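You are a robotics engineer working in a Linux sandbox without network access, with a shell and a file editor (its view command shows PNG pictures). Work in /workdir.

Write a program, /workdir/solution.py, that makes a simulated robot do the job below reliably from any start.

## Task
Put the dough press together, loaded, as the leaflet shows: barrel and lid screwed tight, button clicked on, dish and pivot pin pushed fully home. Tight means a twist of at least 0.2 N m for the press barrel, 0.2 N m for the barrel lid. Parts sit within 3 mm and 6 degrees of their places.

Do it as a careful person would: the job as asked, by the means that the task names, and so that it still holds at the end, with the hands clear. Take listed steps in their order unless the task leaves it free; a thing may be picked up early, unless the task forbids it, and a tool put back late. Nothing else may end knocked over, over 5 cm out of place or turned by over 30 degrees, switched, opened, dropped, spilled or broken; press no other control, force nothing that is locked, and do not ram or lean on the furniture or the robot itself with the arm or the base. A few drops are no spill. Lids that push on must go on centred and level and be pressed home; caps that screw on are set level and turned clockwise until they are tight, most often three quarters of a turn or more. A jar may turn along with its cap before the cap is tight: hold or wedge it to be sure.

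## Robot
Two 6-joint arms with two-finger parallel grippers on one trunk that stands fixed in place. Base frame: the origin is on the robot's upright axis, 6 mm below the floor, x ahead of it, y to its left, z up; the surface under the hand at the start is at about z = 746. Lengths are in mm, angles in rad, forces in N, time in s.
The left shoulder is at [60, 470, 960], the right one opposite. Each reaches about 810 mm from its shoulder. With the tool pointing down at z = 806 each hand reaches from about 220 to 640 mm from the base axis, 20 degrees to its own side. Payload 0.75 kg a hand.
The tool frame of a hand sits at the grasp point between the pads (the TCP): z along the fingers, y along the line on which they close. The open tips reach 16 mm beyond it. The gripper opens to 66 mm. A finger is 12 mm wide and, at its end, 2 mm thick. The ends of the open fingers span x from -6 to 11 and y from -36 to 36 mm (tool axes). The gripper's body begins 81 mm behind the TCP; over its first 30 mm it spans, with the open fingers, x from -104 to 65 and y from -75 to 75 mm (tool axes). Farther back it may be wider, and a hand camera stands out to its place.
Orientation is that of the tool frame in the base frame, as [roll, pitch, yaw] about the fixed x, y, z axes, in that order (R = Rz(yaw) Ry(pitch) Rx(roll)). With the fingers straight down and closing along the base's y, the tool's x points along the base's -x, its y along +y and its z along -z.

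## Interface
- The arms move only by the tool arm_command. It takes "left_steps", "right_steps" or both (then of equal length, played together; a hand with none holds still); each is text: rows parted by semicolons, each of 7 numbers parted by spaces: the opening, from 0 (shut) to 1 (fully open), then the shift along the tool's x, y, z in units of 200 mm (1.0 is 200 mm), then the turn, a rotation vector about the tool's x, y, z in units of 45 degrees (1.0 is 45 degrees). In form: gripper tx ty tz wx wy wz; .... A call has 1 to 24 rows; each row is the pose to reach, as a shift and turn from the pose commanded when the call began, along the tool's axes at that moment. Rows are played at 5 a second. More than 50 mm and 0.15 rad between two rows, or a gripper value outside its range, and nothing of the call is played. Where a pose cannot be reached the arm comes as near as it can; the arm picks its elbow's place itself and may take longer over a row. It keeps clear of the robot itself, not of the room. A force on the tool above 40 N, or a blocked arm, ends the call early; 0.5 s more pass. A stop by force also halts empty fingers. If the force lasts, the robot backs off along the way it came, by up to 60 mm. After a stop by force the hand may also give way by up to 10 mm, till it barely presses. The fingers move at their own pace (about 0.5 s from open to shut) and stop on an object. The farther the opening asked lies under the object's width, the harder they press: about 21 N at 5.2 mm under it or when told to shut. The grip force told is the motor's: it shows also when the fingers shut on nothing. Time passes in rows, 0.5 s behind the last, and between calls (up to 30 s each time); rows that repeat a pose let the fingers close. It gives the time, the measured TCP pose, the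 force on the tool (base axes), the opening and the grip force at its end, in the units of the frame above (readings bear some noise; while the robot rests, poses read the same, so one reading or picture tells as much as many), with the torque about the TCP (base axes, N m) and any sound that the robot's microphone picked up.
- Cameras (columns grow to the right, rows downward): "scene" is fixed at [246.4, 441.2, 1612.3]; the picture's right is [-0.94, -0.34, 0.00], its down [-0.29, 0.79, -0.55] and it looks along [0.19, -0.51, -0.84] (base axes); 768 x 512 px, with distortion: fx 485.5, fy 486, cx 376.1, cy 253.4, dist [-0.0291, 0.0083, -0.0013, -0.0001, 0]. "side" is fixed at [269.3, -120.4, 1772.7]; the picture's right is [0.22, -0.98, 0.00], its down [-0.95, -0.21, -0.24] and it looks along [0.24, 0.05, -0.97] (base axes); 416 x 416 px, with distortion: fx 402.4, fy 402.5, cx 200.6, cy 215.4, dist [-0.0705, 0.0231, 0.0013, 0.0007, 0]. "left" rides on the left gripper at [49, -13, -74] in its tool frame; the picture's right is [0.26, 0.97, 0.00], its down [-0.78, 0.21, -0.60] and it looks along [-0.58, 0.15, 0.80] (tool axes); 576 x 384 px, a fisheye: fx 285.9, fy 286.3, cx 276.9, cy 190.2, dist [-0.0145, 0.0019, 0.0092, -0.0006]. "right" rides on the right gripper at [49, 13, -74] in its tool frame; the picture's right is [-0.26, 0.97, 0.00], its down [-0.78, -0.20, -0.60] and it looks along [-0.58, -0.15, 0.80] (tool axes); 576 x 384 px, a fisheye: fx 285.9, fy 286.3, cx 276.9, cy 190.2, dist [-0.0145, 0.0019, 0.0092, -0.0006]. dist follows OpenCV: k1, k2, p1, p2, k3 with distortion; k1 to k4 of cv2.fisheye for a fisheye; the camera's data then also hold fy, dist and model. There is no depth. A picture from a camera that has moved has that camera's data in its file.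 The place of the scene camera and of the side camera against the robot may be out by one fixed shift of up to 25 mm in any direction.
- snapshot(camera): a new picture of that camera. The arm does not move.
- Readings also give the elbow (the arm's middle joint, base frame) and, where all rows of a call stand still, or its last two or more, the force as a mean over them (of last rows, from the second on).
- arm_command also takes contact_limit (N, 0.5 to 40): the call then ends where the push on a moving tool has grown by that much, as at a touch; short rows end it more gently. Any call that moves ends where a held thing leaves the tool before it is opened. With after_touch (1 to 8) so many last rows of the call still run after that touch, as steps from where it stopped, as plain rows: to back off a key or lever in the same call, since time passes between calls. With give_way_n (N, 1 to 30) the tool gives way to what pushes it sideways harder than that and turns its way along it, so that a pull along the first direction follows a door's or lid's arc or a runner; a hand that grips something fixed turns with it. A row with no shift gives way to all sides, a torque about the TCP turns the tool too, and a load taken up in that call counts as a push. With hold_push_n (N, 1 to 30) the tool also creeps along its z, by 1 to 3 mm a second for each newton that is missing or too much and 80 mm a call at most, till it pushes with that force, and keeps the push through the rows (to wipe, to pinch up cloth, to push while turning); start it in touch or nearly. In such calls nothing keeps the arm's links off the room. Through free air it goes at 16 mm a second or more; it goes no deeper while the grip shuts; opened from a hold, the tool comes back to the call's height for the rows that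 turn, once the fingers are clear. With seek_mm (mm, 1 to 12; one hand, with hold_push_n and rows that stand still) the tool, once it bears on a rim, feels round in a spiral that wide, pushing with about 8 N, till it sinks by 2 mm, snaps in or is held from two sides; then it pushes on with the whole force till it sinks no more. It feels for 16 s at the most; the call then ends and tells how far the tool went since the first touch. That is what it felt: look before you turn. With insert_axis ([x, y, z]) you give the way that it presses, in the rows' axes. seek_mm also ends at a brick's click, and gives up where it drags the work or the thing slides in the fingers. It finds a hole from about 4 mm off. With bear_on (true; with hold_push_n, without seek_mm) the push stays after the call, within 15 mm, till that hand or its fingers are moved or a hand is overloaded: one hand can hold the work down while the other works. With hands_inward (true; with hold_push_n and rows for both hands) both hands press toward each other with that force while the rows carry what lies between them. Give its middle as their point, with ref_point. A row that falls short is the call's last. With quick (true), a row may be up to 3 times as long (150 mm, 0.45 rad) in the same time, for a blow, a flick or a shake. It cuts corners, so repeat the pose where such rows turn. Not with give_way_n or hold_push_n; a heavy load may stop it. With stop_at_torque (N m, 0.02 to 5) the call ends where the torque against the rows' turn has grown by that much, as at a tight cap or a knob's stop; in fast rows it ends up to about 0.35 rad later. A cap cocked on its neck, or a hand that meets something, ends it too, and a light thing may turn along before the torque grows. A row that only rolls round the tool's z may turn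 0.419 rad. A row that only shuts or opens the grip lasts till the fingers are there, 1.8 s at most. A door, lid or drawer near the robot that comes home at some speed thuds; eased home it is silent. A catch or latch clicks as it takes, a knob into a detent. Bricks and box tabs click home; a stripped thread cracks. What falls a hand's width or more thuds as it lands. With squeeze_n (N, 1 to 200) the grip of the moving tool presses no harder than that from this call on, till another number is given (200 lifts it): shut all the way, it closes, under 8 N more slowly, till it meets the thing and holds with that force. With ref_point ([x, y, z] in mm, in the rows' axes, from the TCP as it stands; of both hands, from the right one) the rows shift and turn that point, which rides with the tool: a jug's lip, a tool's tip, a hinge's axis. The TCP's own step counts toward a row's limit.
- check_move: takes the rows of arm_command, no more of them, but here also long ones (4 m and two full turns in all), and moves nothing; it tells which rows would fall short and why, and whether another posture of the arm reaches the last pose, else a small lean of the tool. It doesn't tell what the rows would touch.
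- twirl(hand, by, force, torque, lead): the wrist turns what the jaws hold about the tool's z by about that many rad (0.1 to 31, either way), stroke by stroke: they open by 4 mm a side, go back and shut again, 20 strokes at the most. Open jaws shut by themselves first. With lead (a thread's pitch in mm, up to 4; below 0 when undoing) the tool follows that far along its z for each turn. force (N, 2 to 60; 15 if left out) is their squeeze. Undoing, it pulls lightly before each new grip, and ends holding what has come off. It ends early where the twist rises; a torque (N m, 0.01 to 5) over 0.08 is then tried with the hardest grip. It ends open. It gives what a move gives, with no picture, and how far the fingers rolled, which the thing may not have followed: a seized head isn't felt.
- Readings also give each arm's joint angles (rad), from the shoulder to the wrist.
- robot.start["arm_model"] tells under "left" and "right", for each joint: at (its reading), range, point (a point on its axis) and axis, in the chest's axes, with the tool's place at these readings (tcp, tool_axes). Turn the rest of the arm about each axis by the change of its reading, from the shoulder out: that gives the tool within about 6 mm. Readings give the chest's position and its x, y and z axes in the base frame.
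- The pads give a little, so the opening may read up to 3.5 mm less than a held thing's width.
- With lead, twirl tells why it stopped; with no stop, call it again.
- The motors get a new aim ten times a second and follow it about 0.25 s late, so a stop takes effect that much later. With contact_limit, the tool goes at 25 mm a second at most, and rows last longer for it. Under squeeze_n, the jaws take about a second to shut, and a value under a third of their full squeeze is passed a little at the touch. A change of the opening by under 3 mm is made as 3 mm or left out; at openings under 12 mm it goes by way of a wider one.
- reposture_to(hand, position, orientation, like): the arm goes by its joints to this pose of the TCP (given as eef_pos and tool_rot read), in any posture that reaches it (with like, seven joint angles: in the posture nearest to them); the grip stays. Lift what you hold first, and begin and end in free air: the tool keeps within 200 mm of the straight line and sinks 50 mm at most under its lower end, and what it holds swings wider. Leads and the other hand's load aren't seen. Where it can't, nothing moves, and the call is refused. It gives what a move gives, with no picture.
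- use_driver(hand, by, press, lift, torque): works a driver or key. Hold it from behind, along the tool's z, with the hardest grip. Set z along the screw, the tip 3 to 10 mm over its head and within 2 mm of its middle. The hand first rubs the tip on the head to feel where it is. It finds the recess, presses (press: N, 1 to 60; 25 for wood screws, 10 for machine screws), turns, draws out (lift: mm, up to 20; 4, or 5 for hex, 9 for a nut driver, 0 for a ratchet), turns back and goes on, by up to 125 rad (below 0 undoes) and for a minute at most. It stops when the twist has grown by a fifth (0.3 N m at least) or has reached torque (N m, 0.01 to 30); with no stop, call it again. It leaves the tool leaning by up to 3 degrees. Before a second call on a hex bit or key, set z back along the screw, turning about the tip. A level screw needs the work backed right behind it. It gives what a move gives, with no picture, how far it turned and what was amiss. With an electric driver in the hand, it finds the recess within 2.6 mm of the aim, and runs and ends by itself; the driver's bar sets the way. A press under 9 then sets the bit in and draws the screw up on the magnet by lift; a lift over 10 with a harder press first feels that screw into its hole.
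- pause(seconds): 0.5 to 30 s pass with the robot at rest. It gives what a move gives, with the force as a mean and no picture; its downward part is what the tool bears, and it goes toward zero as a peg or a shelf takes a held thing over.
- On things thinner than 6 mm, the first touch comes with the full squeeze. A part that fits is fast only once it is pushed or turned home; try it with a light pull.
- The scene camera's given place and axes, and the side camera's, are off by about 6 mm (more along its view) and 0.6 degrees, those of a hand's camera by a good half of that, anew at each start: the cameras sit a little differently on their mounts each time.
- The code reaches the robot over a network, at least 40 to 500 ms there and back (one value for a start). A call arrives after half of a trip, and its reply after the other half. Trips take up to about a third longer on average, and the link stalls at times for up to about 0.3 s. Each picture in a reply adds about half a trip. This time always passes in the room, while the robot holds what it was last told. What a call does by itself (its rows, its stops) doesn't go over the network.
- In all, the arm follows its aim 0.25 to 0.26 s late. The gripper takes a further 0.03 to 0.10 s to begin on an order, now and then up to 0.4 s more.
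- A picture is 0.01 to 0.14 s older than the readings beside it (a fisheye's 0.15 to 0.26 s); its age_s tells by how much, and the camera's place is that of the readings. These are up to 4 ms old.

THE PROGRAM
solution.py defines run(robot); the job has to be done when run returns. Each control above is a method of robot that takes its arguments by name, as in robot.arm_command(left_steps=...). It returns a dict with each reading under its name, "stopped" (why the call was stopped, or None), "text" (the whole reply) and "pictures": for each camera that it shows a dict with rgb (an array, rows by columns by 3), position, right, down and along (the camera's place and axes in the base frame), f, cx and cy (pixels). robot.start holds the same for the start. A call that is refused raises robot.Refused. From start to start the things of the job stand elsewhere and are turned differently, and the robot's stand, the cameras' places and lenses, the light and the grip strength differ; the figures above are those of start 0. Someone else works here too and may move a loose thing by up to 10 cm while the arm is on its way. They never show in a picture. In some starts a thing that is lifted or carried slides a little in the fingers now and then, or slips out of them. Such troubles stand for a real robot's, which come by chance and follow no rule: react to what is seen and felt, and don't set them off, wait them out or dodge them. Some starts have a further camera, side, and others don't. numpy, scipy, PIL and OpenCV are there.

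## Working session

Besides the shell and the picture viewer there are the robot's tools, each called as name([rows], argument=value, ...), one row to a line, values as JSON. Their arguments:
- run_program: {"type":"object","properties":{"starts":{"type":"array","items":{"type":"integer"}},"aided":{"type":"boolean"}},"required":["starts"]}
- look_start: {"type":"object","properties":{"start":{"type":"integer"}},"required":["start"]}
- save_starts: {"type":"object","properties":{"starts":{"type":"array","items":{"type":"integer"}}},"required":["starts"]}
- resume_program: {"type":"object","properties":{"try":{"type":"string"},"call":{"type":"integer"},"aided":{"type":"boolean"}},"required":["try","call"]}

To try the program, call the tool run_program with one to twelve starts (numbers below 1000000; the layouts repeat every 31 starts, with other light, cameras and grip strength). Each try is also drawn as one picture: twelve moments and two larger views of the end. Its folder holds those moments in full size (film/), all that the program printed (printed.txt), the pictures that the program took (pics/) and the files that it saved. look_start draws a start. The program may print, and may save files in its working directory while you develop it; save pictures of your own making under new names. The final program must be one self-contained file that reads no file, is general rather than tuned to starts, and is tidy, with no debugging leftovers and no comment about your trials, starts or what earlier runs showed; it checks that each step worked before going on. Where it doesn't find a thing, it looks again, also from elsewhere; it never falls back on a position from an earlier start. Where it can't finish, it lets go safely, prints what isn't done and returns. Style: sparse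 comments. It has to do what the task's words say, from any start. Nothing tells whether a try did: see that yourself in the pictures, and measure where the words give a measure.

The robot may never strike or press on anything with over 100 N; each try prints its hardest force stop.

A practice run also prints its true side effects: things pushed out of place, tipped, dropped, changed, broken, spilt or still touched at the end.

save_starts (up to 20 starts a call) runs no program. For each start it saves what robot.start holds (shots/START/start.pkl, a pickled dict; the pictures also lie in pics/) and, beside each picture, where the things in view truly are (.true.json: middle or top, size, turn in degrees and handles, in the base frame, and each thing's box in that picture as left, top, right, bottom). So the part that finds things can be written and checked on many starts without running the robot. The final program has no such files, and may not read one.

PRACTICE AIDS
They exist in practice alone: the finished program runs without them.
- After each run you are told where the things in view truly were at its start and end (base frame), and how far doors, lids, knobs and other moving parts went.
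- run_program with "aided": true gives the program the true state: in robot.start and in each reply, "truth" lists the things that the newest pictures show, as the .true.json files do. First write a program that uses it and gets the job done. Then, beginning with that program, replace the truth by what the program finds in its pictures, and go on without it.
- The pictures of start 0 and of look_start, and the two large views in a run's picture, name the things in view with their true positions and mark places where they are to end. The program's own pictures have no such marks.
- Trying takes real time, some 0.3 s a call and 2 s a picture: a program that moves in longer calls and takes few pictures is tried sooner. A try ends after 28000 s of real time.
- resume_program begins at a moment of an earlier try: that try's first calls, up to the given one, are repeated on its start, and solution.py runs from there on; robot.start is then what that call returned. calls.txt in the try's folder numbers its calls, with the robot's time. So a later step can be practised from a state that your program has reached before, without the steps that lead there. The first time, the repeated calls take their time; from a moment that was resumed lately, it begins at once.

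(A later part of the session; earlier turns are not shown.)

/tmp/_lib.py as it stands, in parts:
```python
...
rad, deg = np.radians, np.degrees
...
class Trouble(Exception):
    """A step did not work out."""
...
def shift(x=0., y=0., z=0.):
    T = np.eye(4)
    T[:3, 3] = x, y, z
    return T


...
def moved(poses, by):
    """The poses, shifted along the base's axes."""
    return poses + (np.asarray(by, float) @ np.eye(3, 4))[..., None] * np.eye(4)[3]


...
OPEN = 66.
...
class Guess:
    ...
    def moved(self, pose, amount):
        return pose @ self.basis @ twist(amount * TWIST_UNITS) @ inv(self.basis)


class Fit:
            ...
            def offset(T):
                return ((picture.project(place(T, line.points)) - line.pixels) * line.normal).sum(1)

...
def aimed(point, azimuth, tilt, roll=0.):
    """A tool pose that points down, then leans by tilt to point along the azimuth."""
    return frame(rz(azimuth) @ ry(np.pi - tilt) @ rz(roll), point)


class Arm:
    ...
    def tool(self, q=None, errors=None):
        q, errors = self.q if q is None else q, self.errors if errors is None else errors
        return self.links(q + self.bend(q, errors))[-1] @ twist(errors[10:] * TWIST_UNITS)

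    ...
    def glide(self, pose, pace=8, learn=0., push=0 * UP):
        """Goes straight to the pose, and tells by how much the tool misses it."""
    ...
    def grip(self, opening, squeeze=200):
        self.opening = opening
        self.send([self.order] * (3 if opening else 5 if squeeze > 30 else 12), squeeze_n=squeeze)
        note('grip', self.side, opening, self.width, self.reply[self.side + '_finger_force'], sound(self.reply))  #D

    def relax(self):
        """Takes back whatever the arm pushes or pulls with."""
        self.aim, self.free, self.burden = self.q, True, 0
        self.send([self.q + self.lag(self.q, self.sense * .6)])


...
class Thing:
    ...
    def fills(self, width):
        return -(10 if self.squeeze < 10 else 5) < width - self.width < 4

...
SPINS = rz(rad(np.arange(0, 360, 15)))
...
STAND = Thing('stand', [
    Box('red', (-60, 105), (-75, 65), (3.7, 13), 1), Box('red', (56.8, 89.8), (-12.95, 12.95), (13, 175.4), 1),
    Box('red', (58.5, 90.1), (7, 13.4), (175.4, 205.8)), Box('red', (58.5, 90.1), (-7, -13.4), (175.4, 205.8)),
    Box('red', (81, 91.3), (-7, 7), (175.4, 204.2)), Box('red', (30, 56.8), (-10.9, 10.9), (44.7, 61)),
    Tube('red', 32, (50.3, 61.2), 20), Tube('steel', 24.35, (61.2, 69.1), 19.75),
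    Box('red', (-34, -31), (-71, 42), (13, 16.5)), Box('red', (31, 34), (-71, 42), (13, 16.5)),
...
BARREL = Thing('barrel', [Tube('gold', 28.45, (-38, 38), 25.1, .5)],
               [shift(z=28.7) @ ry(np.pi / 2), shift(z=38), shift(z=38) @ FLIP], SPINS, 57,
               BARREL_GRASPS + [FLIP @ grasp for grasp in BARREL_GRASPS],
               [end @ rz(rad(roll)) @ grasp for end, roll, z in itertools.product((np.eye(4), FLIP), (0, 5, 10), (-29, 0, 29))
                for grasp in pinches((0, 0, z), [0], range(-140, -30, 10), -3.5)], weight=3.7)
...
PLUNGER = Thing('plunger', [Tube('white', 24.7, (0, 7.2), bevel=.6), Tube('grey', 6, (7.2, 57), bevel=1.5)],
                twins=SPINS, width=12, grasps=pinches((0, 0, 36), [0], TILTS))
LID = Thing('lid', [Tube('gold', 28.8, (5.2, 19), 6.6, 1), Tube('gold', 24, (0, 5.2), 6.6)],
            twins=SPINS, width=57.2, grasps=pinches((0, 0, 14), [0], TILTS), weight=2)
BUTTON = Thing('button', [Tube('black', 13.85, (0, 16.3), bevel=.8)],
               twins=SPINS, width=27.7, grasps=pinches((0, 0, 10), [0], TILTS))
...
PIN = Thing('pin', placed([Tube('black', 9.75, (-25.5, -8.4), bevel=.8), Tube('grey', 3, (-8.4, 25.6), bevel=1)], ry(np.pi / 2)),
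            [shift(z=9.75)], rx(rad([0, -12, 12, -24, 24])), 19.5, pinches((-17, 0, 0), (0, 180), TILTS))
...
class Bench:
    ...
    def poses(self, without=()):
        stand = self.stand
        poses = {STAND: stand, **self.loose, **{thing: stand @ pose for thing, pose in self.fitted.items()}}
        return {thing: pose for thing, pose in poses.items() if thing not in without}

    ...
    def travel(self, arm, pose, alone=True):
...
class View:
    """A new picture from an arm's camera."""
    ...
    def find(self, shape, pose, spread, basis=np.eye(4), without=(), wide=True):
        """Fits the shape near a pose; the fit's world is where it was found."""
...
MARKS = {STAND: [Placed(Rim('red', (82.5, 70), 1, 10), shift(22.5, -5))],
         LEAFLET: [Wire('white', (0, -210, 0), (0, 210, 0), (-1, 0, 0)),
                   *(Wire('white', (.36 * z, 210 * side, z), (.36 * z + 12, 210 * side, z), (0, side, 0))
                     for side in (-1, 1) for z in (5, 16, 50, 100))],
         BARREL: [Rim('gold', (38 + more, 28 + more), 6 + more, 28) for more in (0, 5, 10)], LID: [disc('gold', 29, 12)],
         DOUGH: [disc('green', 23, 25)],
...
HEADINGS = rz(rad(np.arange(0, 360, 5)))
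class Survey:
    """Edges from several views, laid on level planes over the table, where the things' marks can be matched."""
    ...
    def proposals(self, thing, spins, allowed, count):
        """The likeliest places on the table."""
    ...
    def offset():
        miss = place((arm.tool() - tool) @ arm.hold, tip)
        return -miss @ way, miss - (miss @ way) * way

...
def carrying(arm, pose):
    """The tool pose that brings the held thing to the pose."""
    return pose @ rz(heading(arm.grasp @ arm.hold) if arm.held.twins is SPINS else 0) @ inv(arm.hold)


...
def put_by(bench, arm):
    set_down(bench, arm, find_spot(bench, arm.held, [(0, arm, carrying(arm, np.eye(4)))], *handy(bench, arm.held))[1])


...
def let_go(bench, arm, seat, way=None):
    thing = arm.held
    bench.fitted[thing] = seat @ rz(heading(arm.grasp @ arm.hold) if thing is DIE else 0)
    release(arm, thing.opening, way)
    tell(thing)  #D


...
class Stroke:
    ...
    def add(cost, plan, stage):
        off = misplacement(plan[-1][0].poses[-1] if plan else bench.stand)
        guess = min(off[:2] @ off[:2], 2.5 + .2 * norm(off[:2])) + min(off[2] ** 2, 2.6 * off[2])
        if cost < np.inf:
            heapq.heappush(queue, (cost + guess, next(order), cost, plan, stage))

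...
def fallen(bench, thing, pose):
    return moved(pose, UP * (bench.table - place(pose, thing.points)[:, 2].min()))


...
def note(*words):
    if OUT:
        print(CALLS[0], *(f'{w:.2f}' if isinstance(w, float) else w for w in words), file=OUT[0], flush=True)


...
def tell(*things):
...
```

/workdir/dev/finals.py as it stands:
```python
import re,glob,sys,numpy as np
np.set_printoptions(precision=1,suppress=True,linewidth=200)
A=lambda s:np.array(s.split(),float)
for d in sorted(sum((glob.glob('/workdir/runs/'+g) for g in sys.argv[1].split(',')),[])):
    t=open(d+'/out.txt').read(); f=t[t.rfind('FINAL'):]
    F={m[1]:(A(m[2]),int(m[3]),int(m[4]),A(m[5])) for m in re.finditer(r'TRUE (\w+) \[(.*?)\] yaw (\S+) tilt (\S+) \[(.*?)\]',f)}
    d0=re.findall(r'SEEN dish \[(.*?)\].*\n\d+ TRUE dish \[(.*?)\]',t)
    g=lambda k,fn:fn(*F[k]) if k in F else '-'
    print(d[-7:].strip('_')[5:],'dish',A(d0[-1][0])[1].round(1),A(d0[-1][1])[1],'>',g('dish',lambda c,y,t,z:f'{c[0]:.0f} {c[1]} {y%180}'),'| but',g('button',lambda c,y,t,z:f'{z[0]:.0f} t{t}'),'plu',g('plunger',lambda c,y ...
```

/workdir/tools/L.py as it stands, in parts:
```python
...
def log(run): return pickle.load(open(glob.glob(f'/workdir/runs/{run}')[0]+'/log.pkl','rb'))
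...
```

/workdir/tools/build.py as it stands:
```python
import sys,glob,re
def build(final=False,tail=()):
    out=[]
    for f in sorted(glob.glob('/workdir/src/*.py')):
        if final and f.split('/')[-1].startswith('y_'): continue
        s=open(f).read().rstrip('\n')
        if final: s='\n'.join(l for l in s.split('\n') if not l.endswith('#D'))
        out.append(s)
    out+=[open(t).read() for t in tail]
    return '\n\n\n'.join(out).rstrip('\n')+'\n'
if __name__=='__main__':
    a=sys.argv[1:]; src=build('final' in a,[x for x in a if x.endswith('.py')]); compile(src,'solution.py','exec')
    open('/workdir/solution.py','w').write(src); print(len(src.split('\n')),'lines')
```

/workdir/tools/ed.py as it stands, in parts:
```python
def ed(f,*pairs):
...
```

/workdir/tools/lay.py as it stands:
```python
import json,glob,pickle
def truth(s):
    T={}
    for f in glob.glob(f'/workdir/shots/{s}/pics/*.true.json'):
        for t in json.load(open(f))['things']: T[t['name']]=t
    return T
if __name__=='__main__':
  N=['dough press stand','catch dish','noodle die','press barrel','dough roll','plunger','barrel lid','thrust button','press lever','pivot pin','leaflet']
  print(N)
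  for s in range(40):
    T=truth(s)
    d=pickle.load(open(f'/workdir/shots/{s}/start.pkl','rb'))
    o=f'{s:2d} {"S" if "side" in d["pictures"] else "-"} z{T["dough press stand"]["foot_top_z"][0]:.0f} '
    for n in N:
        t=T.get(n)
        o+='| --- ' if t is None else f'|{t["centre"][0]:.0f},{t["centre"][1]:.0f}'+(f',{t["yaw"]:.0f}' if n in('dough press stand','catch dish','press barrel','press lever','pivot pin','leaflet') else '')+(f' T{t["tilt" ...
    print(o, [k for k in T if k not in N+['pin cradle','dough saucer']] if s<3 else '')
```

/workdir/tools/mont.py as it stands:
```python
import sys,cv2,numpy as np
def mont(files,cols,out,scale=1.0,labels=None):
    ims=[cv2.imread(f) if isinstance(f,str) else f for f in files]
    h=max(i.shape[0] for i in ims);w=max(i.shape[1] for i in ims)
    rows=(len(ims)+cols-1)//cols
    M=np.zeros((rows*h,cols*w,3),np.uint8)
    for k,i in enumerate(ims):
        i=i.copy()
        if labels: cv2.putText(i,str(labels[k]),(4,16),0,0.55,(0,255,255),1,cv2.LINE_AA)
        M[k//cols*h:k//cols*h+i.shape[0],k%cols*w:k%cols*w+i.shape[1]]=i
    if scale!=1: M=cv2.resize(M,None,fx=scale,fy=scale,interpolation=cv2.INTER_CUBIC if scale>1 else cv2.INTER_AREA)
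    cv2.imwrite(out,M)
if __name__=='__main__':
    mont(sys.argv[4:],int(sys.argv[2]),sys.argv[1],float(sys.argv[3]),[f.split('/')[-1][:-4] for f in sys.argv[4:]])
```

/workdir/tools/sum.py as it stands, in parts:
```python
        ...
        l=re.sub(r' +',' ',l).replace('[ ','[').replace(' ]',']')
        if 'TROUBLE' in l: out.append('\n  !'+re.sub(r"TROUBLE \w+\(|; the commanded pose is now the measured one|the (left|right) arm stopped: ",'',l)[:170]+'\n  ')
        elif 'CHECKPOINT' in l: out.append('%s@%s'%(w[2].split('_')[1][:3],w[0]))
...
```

```bash
cd /workdir; cat > /tmp/a.py <<'E'
import sys; sys.path.insert(0,'tools')
import pickle, numpy as np
np.set_printoptions(precision=1, suppress=True, linewidth=200)
import L
lg=L.log('070_start134')
on=False
for i,e in enumerate(lg):
    if e[0]=='move':
        r=e[5]
        if 532<r['t']<570 and e[1]=='right':
            print(round(r['t'],1), e[1], 'pos',r['right_eef_pos'],'rot',r['right_tool_rot'],'F',r['right_contact_force'],'M',r['right_moment'],'w',r['right_gripper_width'], 'n',len(e[3]), 'order-q', (e[3][-1]-e[4])*1000, 'dq', (e[4]-e[2])*1000)
            if r['stopped']: print('   ', r['text'][:600].replace('\n',' | '))
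E
python3 /tmp/a.py
```

```text
532.3 right pos [389.7, 24.1, 868.9] rot [-3.1, -0.936, -0.009] F [-3.0, -7.1, 0.0] M [-0.03, 0.05, -0.09] w 55.4 n 3 order-q [  2.2  -18.35  -6.71 -11.21  -3.31   2.19] dq [ 0.09  7.32 -1.36 -6.52 -5.05  5.01]
534.0 right pos [389.0, 24.0, 863.5] rot [-3.105, -0.936, -0.005] F [-3.6, -7.5, -1.1] M [-0.06, -0.01, -0.2] w 55.4 n 5 order-q [  0.74 -17.41  -6.83 -10.57  -5.45   4.96] dq [ 1.44  9.65  1.53 -5.51 -2.17  9.87]
535.5 right pos [389.3, 25.0, 861.9] rot [-3.094, -0.939, -0.012] F [-1.1, -0.9, -0.6] M [-0.16, 0.02, -0.2] w 55.4 n 4 order-q [  0.69 -11.2   -6.71  -8.59  -3.56   4.78] dq [ 0.05  3.62  1.03 -8.19 -6.26 12.03]
536.6 right pos [389.3, 25.1, 859.1] rot [-3.094, -0.939, -0.01] F [-1.1, -1.3, 0.6] M [-0.15, 0.04, -0.16] w 55.4 n 2 order-q [  0.86 -12.71  -8.35  -6.06  -0.37   2.35] dq [-0.17  4.47  1.91 -4.36 -4.46  5.92]
538.0 right pos [389.4, 25.0, 857.4] rot [-3.093, -0.941, -0.014] F [1.2, 2.1, 0.5] M [-0.17, 0.07, -0.11] w 55.4 n 3 order-q [  0.35 -12.1   -6.6   -5.82  -4.32   1.51] dq [ 0.51  4.61 -1.35 -3.47  1.75  6.94]
539.1 right pos [390.6, 24.2, 856.4] rot [-3.093, -0.942, -0.018] F [-1.3, 1.2, 0.2] M [-0.01, -0.06, -0.04] w 55.1 n 2 order-q [  2.38 -11.74  -5.34  -6.07  -6.72   1.81] dq [-2.03  2.78 -1.06 -1.67  1.1   3.33]
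    t: 539.1 | left_eef_pos: [374.1, 437.9, 973.6] | left_tool_rot: [-3.112, 0.148, -3.141] | left_contact_force: [-1.3, -0.3, -1.1] | left_moment: [-0.04, -0.19, 0.03] | left_gripper_width: 66.1 | left_finger_force: 0.1 | left_joint angles: [0.093, -0.192, 0.0, 2.084, 0.017, 1.1, 0.082] | left_elbow: [61.1, 470.1, 1266.0] | right_eef_pos: [390.6, 24.2, 856.4] | right_tool_rot: [-3.093, -0.942, -0.018] | right_contact_force: [-1.3, 1.2, 0.2] | right_moment: [-0.01, -0.06, -0.04] | right_gripper_width: 55.1 | right_finger_force: 19.7 | right_joint angles: [1.237, 0.803, 0.0, 1.3, -1.131, 0.983, -1.262] | right_elbow: [143.8, -226
542.2 right pos [389.9, 23.8, 857.8] rot [-3.142, -0.927, 0.034] F [9.7, 19.0, -19.8] M [0.38, -0.02, 0.15] w 55.1 n 6 order-q [   0.12 -105.74   -8.05    5.16   15.3   -15.85] dq [ -1.4   -2.94  -9.35  27.43   6.89 -55.68]
546.7 right pos [388.8, 6.3, 858.5] rot [3.072, -0.944, 0.019] F [-3.3, -5.9, 4.4] M [0.12, -0.04, -0.11] w 54.9 n 24 order-q [ -21.61 -114.65 -298.29  501.04  616.29 2225.97] dq [ 5.08 -1.96 11.66  2.61 84.28 20.98]
    t: 546.7 | left_eef_pos: [376.4, 440.0, 981.1] | left_tool_rot: [-3.113, 0.166, -3.14] | left_contact_force: [-1.3, 0.1, -1.7] | left_moment: [0.0, -0.19, 0.04] | left_gripper_width: 66.1 | left_finger_force: 0.1 | left_joint angles: [0.086, -0.202, 0.0, 2.07, 0.016, 1.108, 0.079] | left_elbow: [58.0, 470.0, 1265.8] | right_eef_pos: [388.8, 6.3, 858.5] | right_tool_rot: [3.072, -0.944, 0.019] | right_contact_force: [-3.3, -5.9, 4.4] | right_moment: [0.12, -0.04, -0.11] | right_gripper_width: 54.9 | right_finger_force: 19.5 | right_joint angles: [1.241, 0.798, 0.0, 1.304, -1.101, 1.072, -1.299] | right_elbow: [143.0, -228.1, 
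552.6 right pos [374.1, -8.4, 858.3] rot [3.035, -0.974, -0.022] F [-7.7, -10.6, 4.2] M [0.34, -0.16, -0.02] w 54.7 n 24 order-q [  25.64 -149.36 -260.13  470.39  525.7  2010.22] dq [30.45 -6.78 32.53 -3.08 87.15 62.98]
    t: 552.6 | left_eef_pos: [376.2, 440.2, 981.0] | left_tool_rot: [-3.112, 0.164, -3.136] | left_contact_force: [-0.9, 0.7, -2.1] | left_moment: [-0.03, -0.22, 0.03] | left_gripper_width: 66.1 | left_finger_force: 0.1 | left_joint angles: [0.086, -0.202, 0.0, 2.072, 0.016, 1.108, 0.08] | left_elbow: [58.0, 470.0, 1265.8] | right_eef_pos: [374.1, -8.4, 858.3] | right_tool_rot: [3.035, -0.974, -0.022] | right_contact_force: [-7.7, -10.6, 4.2] | right_moment: [0.34, -0.16, -0.02] | right_gripper_width: 54.7 | right_finger_force: 18.9 | right_joint angles: [1.271, 0.791, 0.0, 1.337, -1.108, 1.161, -1.229] | right_elbow: [135.0, -2
558.5 right pos [360.4, -49.0, 860.1] rot [2.976, -0.964, -0.023] F [-6.0, -16.4, 0.6] M [0.52, -0.08, 0.1] w 55.4 n 24 order-q [ -39.17  -92.93 -228.85  478.96  401.15 2028.78] dq [  5.16 -93.94 177.88   4.11  20.23  63.39]
    t: 558.5 | left_eef_pos: [377.5, 440.0, 980.1] | left_tool_rot: [-3.112, 0.173, -3.136] | left_contact_force: [-1.7, -1.2, -1.2] | left_moment: [-0.04, -0.19, 0.01] | left_gripper_width: 66.1 | left_finger_force: 0.0 | left_joint angles: [0.086, -0.202, 0.0, 2.075, 0.016, 1.096, 0.08] | left_elbow: [58.0, 470.0, 1265.8] | right_eef_pos: [360.4, -49.0, 860.1] | right_tool_rot: [2.976, -0.964, -0.023] | right_contact_force: [-6.0, -16.4, 0.6] | right_moment: [0.52, -0.08, 0.1] | right_gripper_width: 55.4 | right_finger_force: 17.0 | right_joint angles: [1.274, 0.696, 0.0, 1.517, -1.105, 1.176, -1.162] | right_elbow: [129.1, -2
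566.8 right pos [300.4, -53.1, 869.3] rot [-2.381, 0.04, -2.292] F [2.0, 4.6, 0.8] M [-0.16, 0.07, -0.08] w 0.0 n 24 order-q [  20.43   16.63 -137.59  219.7   173.61  928.04] dq [  36.73   50.73 -261.66  426.76  348.08 1794.66]
    t: 566.8 | left_eef_pos: [375.4, 440.0, 979.3] | left_tool_rot: [-3.117, 0.162, -3.138] | left_contact_force: [-1.4, -0.7, -2.3] | left_moment: [-0.08, -0.19, 0.04] | left_gripper_width: 66.1 | left_finger_force: 0.0 | left_joint angles: [0.089, -0.202, 0.0, 2.077, 0.01, 1.105, 0.087] | left_elbow: [58.0, 470.0, 1265.8] | right_eef_pos: [300.4, -53.1, 869.3] | right_tool_rot: [-2.381, 0.04, -2.292] | right_contact_force: [2.0, 4.6, 0.8] | right_moment: [-0.16, 0.07, -0.08] | right_gripper_width: 0.0 | right_finger_force: 16.7 | right_joint angles: [1.312, 0.75, 0.0, 1.25, -0.682, 1.525, 0.649] | right_elbow: [123.1, -230.1, 
```

```bash
cd /workdir; cat src/i_sight.py; cat src/g_parts.py; cat tools/ed.py; python3 dev/finals.py '070*'; grep -c TROUBLE runs/070*/out.txt
```

```text
# ---------------------------------------------------------------- measuring with the hand cameras

def holds_lever_flat(arm):
    return arm.held is LEVER and arm.width > LEVER.width + 1.3


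class View:
    """A new picture from an arm's camera."""

    def __init__(self, bench, arm):
        self.bench, self.arm, self.q = bench, arm, arm.q
        self.picture = Picture(bench.robot.snapshot(camera=arm.side)['pictures'][arm.side])
        self.hand = [(finger_solids(arm.width), inv(arm.mount))]
        self.fits = []  #D
        LOG.append(('snap', arm.side, CALLS[0], dict(self.picture.data), arm.q, arm.width, arm.mount, self.camera, self.fits, dict(TRUTH)))  #D

    @property
    def camera(self):
        return self.arm.camera(self.q)

    def blockers(self, without):
        arm, back = self.arm, inv(self.camera)
        held = [(arm.held.shape, inv(arm.mount) @ arm.hold)] if arm.held not in (None, *without) else []
        return self.hand + held + [(thing.shape, back @ pose) for thing, pose in self.bench.poses(without).items()]

    def find(self, shape, pose, spread, basis=np.eye(4), without=(), wide=True):
        """Fits the shape near a pose; the fit's world is where it was found."""
        guess = Guess(shape, inv(self.camera) @ pose, spread, basis, self.blockers(without))
        fit = search(self.picture, guess) if wide else Fit(self.picture, guess)
        fit.world = self.camera @ fit.pose
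        self.fits.append(record(fit))  #D
        note('  fit', [t.name for t in without][:1], 'score', fit.score, 'n', fit.count, 'moved', fit.world[:3, 3] - pose[:3, 3], deg(untwist(fit.world @ inv(pose))[3:]))  #D
        return fit

    def find_press(self, spread, wide=True):
        """Fits the stand together with what is fitted to it."""
        return self.find(self.bench.press, self.bench.stand, spread, shift(20, 0, 60), [STAND, *{BARREL, LID} & set(self.bench.fitted)], wide)

    def find_held(self, play=.05):
        """Measures how the held thing sits in the fingers; it is taken to have slid only where that fits clearly better."""
        arm, shape, blockers = self.arm, self.arm.held.shape, self.blockers([self.arm.held])
        if arm.held is DOUGH:
            shape = placed(shape, np.diag([1, arm.width / DOUGH.width, 1, 1]))
        if holds_lever_flat(arm):
            shape = placed(shape, rx(np.pi / 2))
        fit = Fit(self.picture, Guess(shape, inv(arm.mount) @ arm.hold, [.05] * 6, inv(arm.hold) @ PAD, blockers))
        slides = [(sunk, (6, .05, 6, .05, 12, .1)) for sunk in ((0, 14, 28) if arm.held is BARREL else [0])]
        for sunk, spread in [(0, (2.5, play, 2.5, play, 1, 1))] + slides:
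            hold = moved(arm.mount @ fit.pose, -sunk * arm.tool()[2, :3])
            other = search(self.picture, Guess(shape, inv(arm.mount) @ hold, spread, inv(hold) @ PAD, blockers))
            MERITS.append((fit.merit, other.merit))  #D
            if other.merit > fit.merit + .04 and other.score > spread[0] / 10:
                fit = other
        change = untwist(inv(PAD) @ arm.mount @ fit.pose @ inv(arm.hold) @ PAD)  #D
        note('  held', arm.held.name, 'score', fit.score, fit.merit, 'n', fit.count, 'moved', change[:3], deg(change[3:]))  #D
        self.fits.append(record(fit))  #D
        if fit.score > .45:
            arm.hold = arm.mount @ fit.pose


def gazing(arm, point, azimuth, tilt, distance, roll=0.):
    """A tool pose from which the camera sees the point beyond the fingertips."""
    tool = aimed((0, 0, 0), arm.bearing(point) + rad(azimuth), rad(tilt), rad(roll))
    return frame(tool, point - place(tool @ arm.mount @ rx(rad(15)), UP * distance))


def view_from(bench, arm, pose, room=20):
    """Takes a picture from the tool pose, if the arm can get there."""
    if arm.stuck_at(pose) or bench.clearance(arm, arm.solve(pose), OPEN, bench.poses(), floor=30) < room:
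        return None
    arm.opening = OPEN
    try:
        bench.travel(arm, pose)
    except Blocked:
        return None
    except Stopped:
        arm.stops.append(pose)
        return None
    return View(bench, arm)


def views_of(bench, point, gazes, arms):
    for arm, gaze in itertools.product(arms, gazes):
        view = view_from(bench, arm, gazing(arm, point, *gaze))
        if view:
            yield view


STAND_GAZES = ((0, 45, 300, 0), (35, 40, 280, 0), (-35, 40, 280, 0), (0, 15, 330, 60), (0, 20, 330, -60),
               (20, 55, 280, -40), (-20, 55, 280, 40), (0, 30, 380, 30), (0, 40, 380, -30))


def measure_stand(bench, arms, count, spread=20):
    """Looks at the stand from several sides; this also calibrates the arm. Gives up after three misses."""
    taken = []
    for view in views_of(bench, place(bench.stand, (25, 0, 70)), STAND_GAZES, arms):
        fit = view.find_press(np.array([1, 1, 1, .25, .25, .4]) * (spread if sum(taken) < 2 else 6))
        taken.append(fit.score > .55 and bench.calibration.update(view.arm, fit))
        note('  calibration', getattr(bench.calibration, 'surprise', 0.), view.arm.errors, bench.calibration.state[32:])  #D
        if sum(taken) == count or len(taken) - sum(taken) == 3:
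            break
    return sum(taken) >= min(count, 3) and taken[-1]


def find_near(view, thing, pose, spread, wide=True):
    """Fits a thing that lies within some spreads of the pose."""
    shapes = {CRADLE: [CRADLE.shape + placed(PIN.shape, IN_CRADLE)], LEVER: [LEVER.shape, placed(LEVER.shape, rx(np.pi / 2))]}
    turning = 25 if thing is DIE else .1 if thing.spins_at(pose) else spread * min(2, 100 / thing.radius)
    fit = max((view.find(shape, pose, (spread, spread, 2, .4, .4, turning), frame(pose.T, 0), [thing] + [PIN] * (thing is CRADLE), wide)
               for shape in shapes.get(thing, [thing.shape])), key=lambda fit: fit.merit)
    fit.world = frame(rz(heading(fit.world @ inv(pose))) @ pose, fit.world[:3, 3])
    return fit
# ---------------------------------------------------------------- the things

def pinches(point, azimuths, tilts, depth=0):
    """Grasps with the pads at the point, or depth mm past it, as the tool's poses in the part's frame."""
    return [aimed(point, rad(azimuth), rad(tilt)) @ shift(z=depth) @ inv(PAD) for azimuth in azimuths for tilt in tilts]


class Thing:
    """rests are its poses on the table, the usual one first; twins are the turns that leave it the same.

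    It can be lifted by its grasps, and slid by its drags.
    """

    def __init__(self, name, shape, rests=(np.eye(4),), twins=(np.eye(4),), width=0., grasps=(), drags=(), squeeze=200, weight=0):
        self.name, self.shape, self.rests, self.twins, self.weight = name, shape, rests, twins, weight
        self.width, self.grasps, self.drags, self.squeeze, self.opening = width, grasps, drags, squeeze, min(OPEN, width + 18)
        eyes = np.array([(1, 1, 1), (-1, -1, 1), (1, -1, -1), (-1, 1, -1)]) * 900.
        points = np.concatenate([edge[0] for solid in shape for eye in eyes for edge in solid.edges(eye, 12)])
        self.points = points[np.unique((points / 4).round(), axis=0, return_index=True)[1]]
        self.middle = (points.min(0) + points.max(0)) / 2
        self.radius = norm(points - self.middle, axis=1).max()

    def gap(self, pose, points, limit=60.):
        local = (points - pose[:3, 3]) @ pose[:3, :3]
        local = local[norm(local - self.middle, axis=1) < self.radius + limit]
        return min(limit, *(solid.gap(local).min() for solid in self.shape)) if len(local) else limit

    def fills(self, width):
        return -(10 if self.squeeze < 10 else 5) < width - self.width < 4

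    def spins_at(self, pose):
        return self.twins is SPINS and abs(pose[2, 2]) > .9


FLIP = rx(np.pi)
SPINS = rz(rad(np.arange(0, 360, 15)))
TILTS = (0, 12, 22, 32, 42, 50, -15, -30)

# The stand's origin lies on the table under the ring, with the column towards +x.
PIVOT = shift(72.3, 0, 193.5)
STAND = Thing('stand', [
    Box('red', (-60, 105), (-75, 65), (3.7, 13), 1), Box('red', (56.8, 89.8), (-12.95, 12.95), (13, 175.4), 1),
    Box('red', (58.5, 90.1), (7, 13.4), (175.4, 205.8)), Box('red', (58.5, 90.1), (-7, -13.4), (175.4, 205.8)),
    Box('red', (81, 91.3), (-7, 7), (175.4, 204.2)), Box('red', (30, 56.8), (-10.9, 10.9), (44.7, 61)),
    Tube('red', 32, (50.3, 61.2), 20), Tube('steel', 24.35, (61.2, 69.1), 19.75),
    Box('red', (-34, -31), (-71, 42), (13, 16.5)), Box('red', (31, 34), (-71, 42), (13, 16.5)),
    Box('red', (-31, 31), (36.8, 42.3), (13, 21.5)),
    *(Placed(Holes(3.7), PIVOT @ shift(y=-13.4 * side) @ rx(side * np.pi / 2)) for side in (-1, 1))])

DISH_RIMS = [Rim('white', (27.6, 56.6), 7.9, 17, 1, 0), Rim('white', (24.9, 53.9), 5.2, 17, -1, 0),
             Rim('grey', (26.3, 55.3), 6.9, 1, 1, -1)]
DISH = Thing('dish', DISH_RIMS + [Hull(np.concatenate([edge[0] for rim in DISH_RIMS[::2] for edge in rim.edges(None, 6)]))],
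             twins=SPINS[::12], width=55, grasps=pinches((0, -40, 11), (90, 270), (0, 12, 22, 32, -15, -30)),
             drags=[shift(z=11 + abs(roll) / 5) @ ry(rad(roll)) @ grasp for roll in (-7, 7, -13, 13) for y in (-44, 0)
                    for grasp in pinches((0, y, 0), (90, 270), TILTS[:4])])
DIE = Thing('die', [Tube('grey', 23.8, (3.8, 14.4), bevel=.6), Tube('grey', 19, (0, 3.8)),
                    Placed(Holes(1.15, np.concatenate([circle(max(1, 6 * i), 5.75 * i) for i in range(4)])), shift(z=14.4))],
            twins=SPINS, width=47.6, grasps=pinches((0, 0, 12), [0], TILTS), weight=.7)
BARREL_GRASPS = pinches((0, 0, 9), [0], (-35, -45, -55, -65, 35, 45, 55), 12)
BARREL = Thing('barrel', [Tube('gold', 28.45, (-38, 38), 25.1, .5)],
               [shift(z=28.7) @ ry(np.pi / 2), shift(z=38), shift(z=38) @ FLIP], SPINS, 57,
               BARREL_GRASPS + [FLIP @ grasp for grasp in BARREL_GRASPS],
               [end @ rz(rad(roll)) @ grasp for end, roll, z in itertools.product((np.eye(4), FLIP), (0, 5, 10), (-29, 0, 29))
                for grasp in pinches((0, 0, z), [0], range(-140, -30, 10), -3.5)], weight=3.7)
DOUGH = Thing('dough', [Tube('green', 21.7, (4.5, 36.2)), Tube('green', 17.6, (40, 40.2)), Tube('green', 17.6, (0, .2))],
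              twins=SPINS, width=43.4, grasps=pinches((0, 0, 33), [0], TILTS), squeeze=4)
PLUNGER = Thing('plunger', [Tube('white', 24.7, (0, 7.2), bevel=.6), Tube('grey', 6, (7.2, 57), bevel=1.5)],
                twins=SPINS, width=12, grasps=pinches((0, 0, 36), [0], TILTS))
LID = Thing('lid', [Tube('gold', 28.8, (5.2, 19), 6.6, 1), Tube('gold', 24, (0, 5.2), 6.6)],
            twins=SPINS, width=57.2, grasps=pinches((0, 0, 14), [0], TILTS), weight=2)
BUTTON = Thing('button', [Tube('black', 13.85, (0, 16.3), bevel=.8)],
               twins=SPINS, width=27.7, grasps=pinches((0, 0, 10), [0], TILTS))
LEVER_HOLE = shift(88.2)
LEVER = Thing('lever', [Box('red', (-24.2, 96.2), (-6.1, 6.1), (-7.85, 7.85), .6), Ball('black', 13.95, (-81.5, 0, 0)),
                        Placed(Tube('grey', 5.5, (-69, -24.2)), ry(np.pi / 2)),
                        *(Placed(Holes(3.45), LEVER_HOLE @ shift(y=-6.1 * side) @ rx(side * np.pi / 2)) for side in (-1, 1))],
              [shift(z=11) @ ry(rad(2.2))], width=12.2, grasps=pinches((12, 0, 1), (0, 180), TILTS + (-42,)),
              drags=[rx(rad(roll)) @ grasp for roll in (0, -13, 13, -24, 24) for x in (-15, 50, 86)
                     for grasp in pinches((x, 0, 2 + abs(roll) / 6), (0, 180), TILTS[:6])], weight=2.3)
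PIN = Thing('pin', placed([Tube('black', 9.75, (-25.5, -8.4), bevel=.8), Tube('grey', 3, (-8.4, 25.6), bevel=1)], ry(np.pi / 2)),
            [shift(z=9.75)], rx(rad([0, -12, 12, -24, 24])), 19.5, pinches((-17, 0, 0), (0, 180), TILTS))
CRADLE = Thing('cradle', [Box('wood', (-32.4, 27.8), (-25.2, 25.2), (0, 3)),
                          *(Box('wood', (7.9, 21.7), (3.4 * side, 25.2 * side), (3, 15.4)) for side in (-1, 1))])
IN_CRADLE, ON_SAUCER = shift(z=14.4), shift(z=5)
SAUCER = Thing('saucer', [Tube('white', 45, (9, 13), 36), Tube('white', 36, (0, 5))])
LEAFLET = Thing('leaflet', [Placed(Box('white', (0, 3), (-210, 210), (0, 280)), ry(rad(20)))])
LANE = Thing('dish lane', [Box('none', (-30, 30), (-160, -75), (0, 20))])
COLUMN = Thing('column', STAND.shape[1:5])
FINGERS = Thing('fingers', [Tube('none', 30, (-60, -50)), Tube('none', 14, (6, 16))])
HAND = Thing('hand', [Box('none', *ends) for ends in PALM] + finger_solids(30))
def ed(f,*pairs):
    p='/workdir/'+(f if '/' in f else __import__('glob').glob('/workdir/src/'+f+'*')[0][9:]); s=open(p).read()
    for a,b in zip(pairs[::2],pairs[1::2]):
        if isinstance(a,tuple):
            i=s.index(a[0]); j=s.index(a[1],i) if a[1] else len(s); s=s[:i]+b+s[j:]
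        else:
            assert s.count(a)==1,(f,s.count(a),a); s=s.replace(a,b)
    open(p,'w').write(s)
27 dish -0.6 -21.6 > 1 -21.6 0 | but 168 t0 plu 118 lev -16 192 y0 t1 pin -5.8 y0
30 dish -0.2 -20.6 > -0 -20.6 0 | but 167 t0 plu 118 lev -15 191 y0 t1 pin -5.0 y0
31 dish -0.3 -21.4 > -1 -21.4 0 | but 167 t0 plu 118 lev -16 192 y0 t1 pin -4.2 y0
32 dish -0.2 -22.1 > -1 -22.1 0 | but 167 t0 plu 118 lev -15 192 y0 t1 pin -5.5 y0
33 dish -0.4 -21.1 > 2 -21.1 0 | but 167 t0 plu 118 lev -15 192 y0 t1 pin -6.1 y0
34 dish -0.2 -21.1 > 0 -21.4 0 | but 0 t0 plu 1 lev 279 12 y-10 t2 pin -88.9 y0
35 dish -0.7 -20.8 > -1 -20.8 0 | but 168 t0 plu 119 lev -16 193 y0 t1 pin -5.1 y-1
36 dish -0.4 -22.2 > 1 -22.2 179 | but 170 t0 plu 120 lev -14 195 y0 t0 pin -5.4 y-1
37 dish -0.2 -21.2 > -2 -21.2 0 | but 168 t0 plu 119 lev -16 192 y0 t1 pin -4.7 y0
38 dish -0.6 -22.0 > -0 -22.0 0 | but 167 t0 plu 118 lev -16 191 y0 t1 pin -5.0 y0
39 dish -0.1 -21.7 > -0 -21.7 0 | but 168 t0 plu 118 lev -16 192 y0 t1 pin -6.0 y0
40 dish -0.2 -20.6 > 2 -20.6 0 | but 167 t0 plu 118 lev -15 192 y1 t1 pin -4.5 y-1
runs/070_start127/out.txt:0
runs/070_start130/out.txt:0
runs/070_start131/out.txt:2
runs/070_start132/out.txt:1
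runs/070_start133/out.txt:0
runs/070_start134/out.txt:7
runs/070_start135/out.txt:1
runs/070_start136/out.txt:1
runs/070_start137/out.txt:0
runs/070_start138/out.txt:0
runs/070_start139/out.txt:0
runs/070_start140/out.txt:0
```

```bash
cd /workdir; grep -h "TROUBLE" runs/06[0-9]*/out.txt runs/070*/out.txt | sed -E 's/^[0-9]+ //; s/stopped in row [0-9]+ \((left|right) hand\): //; s/the (left|right) arm/arm/; s/\(the readings.*one/../; s/; the commanded.*one//' | sort | uniq -c | sort -rn | cut -c1-200; ls runs/070_start134
```

```text
      6 TROUBLE Trouble('the lever is not to be seen') take_stock>look_around>locate
      6 TROUBLE Trouble('the lever is not in its place') lay_lever_in>inspect>unfit
      5 TROUBLE Stopped('arm stopped: the held thing left the tool') place_stand>set_aside>pick>glide>follow>send
      5 TROUBLE Stopped('arm stopped: the force on the tool passed its limit at 40 N ..') place_stand>make_stroke>glide>follow>send
      5 TROUBLE Blocked('no place to move the pin to') back_off>put_by>find_spot>find_spot
      3 TROUBLE Trouble('the lever is not in its place') lay_lever_in>unfit
      3 TROUBLE Trouble('the dish is not where it was') slide_dish_in>fetch>pick>take_hold
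      3 TROUBLE Trouble('the die is not where it was') place_stand>set_aside>pick>take_hold
      3 TROUBLE Stopped('arm stopped: the force on the tool passed its limit at 40 N ..') back_off>put_by>set_down>travel>follow>send
      2 TROUBLE Trouble('the stand is not where it was put') place_stand>make_stroke
      2 TROUBLE Trouble('the stand gave way to the pin') push_pin_home
      2 TROUBLE Trouble('the plunger is not where it was') place_stand>set_aside>pick>take_hold
      2 TROUBLE Trouble('the plunger is not where it was') insert_plunger>lower>fetch>pick>take_hold
      2 TROUBLE Trouble('the die is not where it was') seat_die>lower>fetch>pick>take_hold
      2 TROUBLE Trouble('the button is not where it was') click_button_on>lower>fetch>pick>take_hold
      2 TROUBLE Stopped('arm stopped: the held thing left the tool') lay_lever_in>line_up>travel>follow>send
      2 TROUBLE Stopped('arm stopped: the held thing left the tool') lay_lever_in>fetch_lever>fetch>pick>glide>follow>send
      2 TROUBLE Blocked('the dish is out of reach') slide_dish_in>fetch>draw_nearer
      1 TROUBLE Trouble('the stand is not to be seen') take_stock>find_stand
      1 TROUBLE Trouble('the stand gave way to the pin') push_pin_home>slide_in
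      1 TROUBLE Trouble('the plunger is not to be seen') take_stock>look_around>locate
      1 TROUBLE Trouble('the lid is not where it was') screw_lid_on>lower>fetch>pick>take_hold
      1 TROUBLE Trouble('the lid is not screwed home') screw_lid_on>screw
      1 TROUBLE Trouble('the grip missed the dish') slide_dish_in>fetch>pick>take_hold
      1 TROUBLE Trouble('the grip missed the die') place_stand>set_aside>pick>take_hold
      1 TROUBLE Trouble('the button is not where it was') place_stand>set_aside>pick>take_hold
      1 TROUBLE Trouble('the barrel is not where it was') screw_barrel_on>fetch>pick>take_hold
      1 TROUBLE Trouble('a pose is beyond arm') lay_lever_in>fetch_lever>fetch>pick>take_hold>glide
      1 TROUBLE Stopped('arm stopped: the held thing left the tool') slide_dish_in>fetch>pick>glide>follow>send
      1 TROUBLE Stopped('arm stopped: the held thing left the tool') seat_die>lower>fetch>pick>glide>follow>send
      1 TROUBLE Stopped('arm stopped: the held thing left the tool') place_stand>set_aside>set_down>travel>follow>send
      1 TROUBLE Stopped('arm stopped: the held thing left the tool') load_dough>lower>line_up>travel>follow>send
      1 TROUBLE Stopped('arm stopped: the held thing left the tool') lay_lever_in>fetch_lever>fetch>set_aside>pick>glide>follow>send
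      1 TROUBLE Stopped('arm stopped: the held thing left the tool') insert_plunger>lower>line_up>travel>follow>send
      1 TROUBLE Stopped('arm stopped: the held thing left the tool') insert_plunger>lower>fetch>pick>glide>follow>send
      1 TROUBLE Stopped('arm stopped: the held thing left the tool') back_off>put_by>set_down>travel>follow>send
      1 TROUBLE Stopped('arm stopped: the force on the tool passed its limit at 40 N ..') screw_barrel_on>feed>glide>follow>send
calls.txt
cp_166_place_stand.pkl
cp_201_slide_dish_in.pkl
cp_227_seat_die.pkl
film
film.png
log.pkl
out.txt
pics
printed.txt
solution.py
```

```bash
cd /workdir; cat > /tmp/e.py <<'E'
import sys; sys.path.insert(0,'tools')
from ed import ed
ed('j_',
"""        arm.glide(moved(tool, aside + trim - way * (max(deepest, enough + 1) - lead * harder)), 2, push=way * push * harder ** 2)
        short, beside = offset()
""",
"""        try:
            arm.glide(moved(tool, aside + trim - way * (max(deepest, enough + 1) - lead * harder)), 2, push=way * push * harder ** 2)
        except Stopped:
            if arm.held.fills(arm.width) and offset()[0] < inside:
                return True
            raise
        short, beside = offset()
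""",
"    arm.held, tool = None, arm.tool()\n", "    arm.held, arm.seat, tool = None, None, arm.tool()\n")
ed('e_', "        self.opening, self.held, self.hold, self.grasp, self.haven = OPEN, None, None, None, None\n        self.burden, self.heard, self.stops = 0, '', []\n",
"        self.held = self.hold = self.grasp = self.haven = self.seat = None\n        self.opening, self.burden, self.heard, self.stops = OPEN, 0, '', []\n")
ed('h_', "        arm.free, arm.haven = True, None\n", "        arm.free, arm.haven, arm.seat = True, None, None\n")
ed('k_', """    tell(arm.held)  #D
    return carrying(arm, stand @ seat)""", """    arm.seat = seat
    tell(arm.held)  #D
    return carrying(arm, stand @ seat)""")
ed('m_', ('def back_off', 'def lay_down'),
'''def back_off(bench):
    """Brings the hands into free air and puts down what they carry; a part that stays in the press is left for its step to check."""
    for arm in bench.arms:
        if arm.held and not arm.held.fills(arm.width):
            if arm.seat is None:
                bench.loose[arm.held] = fallen(bench, arm.held, arm.tool() @ arm.hold)
            else:
                bench.fitted[arm.held] = arm.seat
            arm.held, arm.seat, arm.burden = None, None, 0
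        if not arm.held and arm.opening == 0 and arm.width > 4:
            arm.relax()
            arm.grip(min(OPEN, arm.width + 18))
        stuck = arm.haven is not None and norm(arm.glide(arm.haven, 6)) > 16
        if stuck and arm.seat is not None:
            let_go(bench, arm, arm.seat)
    for arm in bench.arms:
        if arm.held:
            put_by(bench, arm)


''')
ed('ia_', ('def find_stand', 'def candidates'),
'''def find_stand(bench):
    """Seeks the stand from high above, wherever it may be."""
    fits = []
    for (x, y, azimuth), arm in itertools.product(((300, 150, 35), (330, 300, 35), (330, 300, 0), (270, 250, 70)), bench.arms):
        arm.opening = OPEN
        bench.travel(arm, aimed((x, -arm.sign * y, bench.table + 295), arm.sign * rad(azimuth), rad(5)))
        view, middle = View(bench, arm), MARKS[STAND][0].at
        fit = max((view.find(bench.press, pose @ middle @ spin @ inv(middle), (10, 10, 15, 3, 3, 5), middle, list(bench.poses()))
                   for pose in Survey([view], bench.table).proposals(STAND, HEADINGS[:36], True, 2) for spin in SPINS[::6]),
                  key=lambda fit: fit.merit)
        if fit.score > .65 and fit.count > 400:
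            return fit.world
        fits += [fit] * bool(fit.score > .55 and fit.count > 170)
    if not fits:
        raise Trouble('the stand is not to be seen')
    return max(fits, key=lambda fit: fit.count * fit.score ** 3).world


''')
E
python3 /tmp/e.py && python3 tools/build.py dev/t_run.py && python3 dev/plan_all.py 9; cat dev/t_fault.py
```

```text
2413 lines
9 ok 6+15s sim 730 [368 -24 -98] S S . dis(l-0 0.1) die(l-22 0.3) <bar bar(l45 0.8) ~bar bar(l-135 0.8) dou(l-12 0.2) plu(l-12 0.2) lid(r-12 0.2) but(l-22 0.2) lev(r15 0.5) pin(r-12 0.3)
_line_up, _slide_in, ERR = line_up, slide_in, [-1.8, 2.5, -3]


def line_up(bench, arm, seat):
    tool = _line_up(bench, arm, seat)
    if arm.held is LEVER and ERR:
        note('INJECT', ERR[0]); tool = moved(tool, ERR.pop(0) * bench.stand[:3, 1])
        arm.glide(moved(tool, bench.stand[:3, :3] @ (-30, 0, 6)), 2, .6); arm.glide(moved(tool, bench.stand[:3, :3] @ (-24, 0, 6)), 2, .6)
    return tool


def slide_in(bench, arm, *more):
    while len(ERR) > 1:
        _slide_in(bench, arm, *more)
        arm.glide(arm.haven, 4)
    return _slide_in(bench, arm, *more)
```

resume_program(try="070_start134", call=227, aided=true)

```text
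start 134: the program ran to its end; ended at 1283 s after 435 calls; force stops 0; side effects: none; picture: runs/071_start134/film.png
truly, at the start (base frame, mm): dough press stand middle [464.0, 6.0, 851.0], turned -93.0 degrees; catch dish middle [316.0, 68.0, 757.0], turned -69.0 degrees; noodle die middle [386.0, 222.0, 756.0], turned -91.0 degrees; dough roll middle [584.0, 285.0, 773.0], turned -94.0 degrees; plunger middle [325.0, -126.0, 777.0], turned 132.0 degrees; press lever middle [581.0, -217.0, 760.0], turned -72.0 degrees; pivot pin middle [359.0, -238.0, 762.0], turned -62.0 degrees; press barrel middle [507.0, 166.0, 777.0], turned -61.0 degrees; barrel lid middle [473.0, -182.0, 758.0], turned -94.0 degrees; thrust button middle [587.0, 164.0, 757.0], turned -128.0 degrees; pin cradle middle [357.0, -241.0, 756.0], turned -61.0 degrees; dough saucer middle [584.0, 285.0, 755.0], turned -94.0 degrees; leaflet middle [762.0, 77.0, 881.0], turned -94.0 degrees
truly, at the end (base frame, mm): dough press stand middle [406.0, 3.0, 851.0], turned -65.0 degrees; catch dish middle [381.0, 18.0, 772.0], turned -65.0 degrees; noodle die middle [401.0, 25.0, 821.0], turned 125.0 degrees; dough roll middle [403.0, 26.0, 848.0], turned -129.0 degrees; plunger middle [401.0, 26.0, 896.0], turned 179.0 degrees; press lever middle [395.0, 40.0, 941.0], turned -65.0 degrees; pivot pin middle [426.0, -42.0, 942.0], turned -67.0 degrees; press barrel middle [401.0, 26.0, 849.0], turned -147.0 degrees; barrel lid middle [401.0, 26.0, 890.0], turned 124.0 degrees; thrust button middle [401.0, 26.0, 925.0], turned -153.0 degrees; folded teal t-shirt middle [499.0, 523.0, 778.0]; pink tray middle [339.0, -560.0, 763.0], turned -93.0 degrees; folded grey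 t-shirt middle [493.0, 517.0, 758.0]; blue tiffin tin middle [542.0, -476.0, 769.0], turned -3.0 degrees; pin cradle middle [357.0, -241.0, 756.0], turned -61.0 degrees; tiffin lid middle [533.0, -636.0, 762.0], turned -93.0 degrees
```

```bash
cd /workdir; grep -n -A22 "===== the barrel" runs/071_start134/out.txt | head -0; grep -E "feed|TROUBLE" runs/071_start134/out.txt | head -30; cat > dev/t_fault2.py <<'E'
_feed, _line_up, DONE = feed, line_up, set()


def feed(arm, tool, way, *more):
    ok = _feed(arm, tool, way, *more)
    if arm.held in (BARREL, LID, PIN) and way[2] < .5 and arm.held not in DONE and (arm.held is not BARREL or (arm.tool() - tool)[2, 3] > 3):
        DONE.add(arm.held); note('INJECT'); raise Trouble('injected')
    return ok


def line_up(bench, arm, seat):
    tool = _line_up(bench, arm, seat)
    if arm.held in (PLUNGER, BUTTON) and arm.held not in DONE:
        DONE.add(arm.held); note('INJECT drop')
        arm.grip(OPEN); arm.glide(shift(z=30) @ arm.tool()); arm.grip(0); arm.haven = arm.tool(); tell(arm.held)
        raise Trouble('injected drop')
    return tool
E
python3 tools/build.py dev/t_run.py dev/t_fault2.py
```

```text
247 feed 12.69 [-0.91  0.09  0.  ] [0. 0. 0.]
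248 feed 6.37 [-0.54  0.4   0.  ] [0. 0. 0.]
249 feed 0.56 [-0.51  0.45  0.  ] [0. 0. 0.]
250 feed 25.50 [-0.    0.01  0.  ] [0. 0. 0.]
251 feed 19.10 [ 0.41 -0.78  0.  ] [0. 0. 0.]
252 feed 11.89 [ 1.02 -1.53  0.  ] [0. 0. 0.]
253 feed 3.28 [ 0.8  -2.25  0.  ] [0. 0. 0.]
278 feed 13.18 [ 0.26 -0.7   0.  ] [0. 0. 0.]
279 feed 8.85 [0.14 0.11 0.  ] [0. 0. 0.]
280 feed 6.65 [ 0.34 -0.06  0.  ] [0. 0. 0.]
281 feed 6.48 [1.14 0.31 0.  ] [0. 0. 0.]
382 feed 55.21 [0.24 1.08 0.  ] [0. 0. 0.]
383 feed 52.21 [0.97 0.15 0.  ] [0. 0. 0.]
384 feed 48.61 [0.72 1.13 0.  ] [0. 0. 0.]
385 feed 44.31 [0.79 1.02 0.  ] [0. 0. 0.]
386 feed 41.21 [1.79 0.11 0.  ] [0. 0. 0.]
387 feed 37.91 [1.57 0.31 0.  ] [0. 0. 0.]
412 feed 15.95 [0.69 0.01 0.  ] [0. 0. 0.]
413 feed 15.44 [0.89 0.81 0.  ] [0. 0. 0.]
415 feed 13.31 [ 0.21 -0.16  0.  ] [0. 0. 0.]
416 feed 11.77 [0.63 0.15 0.  ] [0. 0. 0.]
417 feed 11.26 [ 0.45 -0.01  0.  ] [0. 0. 0.]
419 feed 7.85 [-0.56 -0.54  0.  ] [0. 0. 0.]
420 feed 6.81 [-0.46 -0.68  0.  ] [0. 0. 0.]
443 feed 36.37 [ 0.01 -0.76  0.  ] [0. 0. 0.]
444 feed 31.90 [-1.43 -0.85  0.  ] [0. 0. 0.]
445 feed 29.58 [-0.93 -0.29  0.  ] [0. 0. 0.]
446 feed 26.10 [-1.31 -0.78  0.  ] [0. 0. 0.]
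447 feed 23.08 [-0.92  0.07  0.  ] [0. 0. 0.]
448 feed 19.09 [-1.3  -0.38  0.  ] [0. 0. 0.]
2433 lines
```

resume_program(try="070_start134", call=227, aided=true)

```text
start 134: the program ran to its end; ended at 1411 s after 520 calls; force stops 0; side effects: none; picture: runs/072_start134/film.png
truly, at the start (base frame, mm): dough press stand middle [464.0, 6.0, 851.0], turned -93.0 degrees; catch dish middle [316.0, 68.0, 757.0], turned -69.0 degrees; noodle die middle [386.0, 222.0, 756.0], turned -91.0 degrees; dough roll middle [584.0, 285.0, 773.0], turned -94.0 degrees; plunger middle [325.0, -126.0, 777.0], turned 132.0 degrees; press lever middle [581.0, -217.0, 760.0], turned -72.0 degrees; pivot pin middle [359.0, -238.0, 762.0], turned -62.0 degrees; press barrel middle [507.0, 166.0, 777.0], turned -61.0 degrees; barrel lid middle [473.0, -182.0, 758.0], turned -94.0 degrees; thrust button middle [587.0, 164.0, 757.0], turned -128.0 degrees; pin cradle middle [357.0, -241.0, 756.0], turned -61.0 degrees; dough saucer middle [584.0, 285.0, 755.0], turned -94.0 degrees; leaflet middle [762.0, 77.0, 881.0], turned -94.0 degrees
truly, at the end (base frame, mm): dough press stand middle [394.0, 5.0, 851.0], turned -73.0 degrees; catch dish middle [372.0, 23.0, 772.0], turned -73.0 degrees; noodle die middle [392.0, 28.0, 821.0], turned 117.0 degrees; dough roll middle [390.0, 27.0, 848.0], turned -145.0 degrees; plunger middle [396.0, 29.0, 911.0], turned 178.0 degrees; press lever middle [581.0, -217.0, 760.0], turned -72.0 degrees; pivot pin middle [359.0, -238.0, 762.0], turned -62.0 degrees; press barrel middle [392.0, 28.0, 849.0], turned 73.0 degrees; barrel lid middle [473.0, -182.0, 758.0], turned -94.0 degrees; thrust button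 middle [587.0, 164.0, 757.0], turned -128.0 degrees; folded teal t-shirt middle [499.0, 523.0, 778.0]; pink tray middle [339.0, -560.0, 763.0], turned -93.0 degrees; folded grey t-shirt middle [493.0, 517.0, 758.0]; blue tiffin tin middle [542.0, -476.0, 769.0], turned -3.0 degrees; pin cradle middle [357.0, -241.0, 756.0], turned -61.0 degrees; tiffin lid middle [533.0, -636.0, 762.0], turned -93.0 degrees
Gave up because the plunger is not to be seen. Not done: the plunger, the lid, the button, the lever, the pin, the last look at the dish.
```

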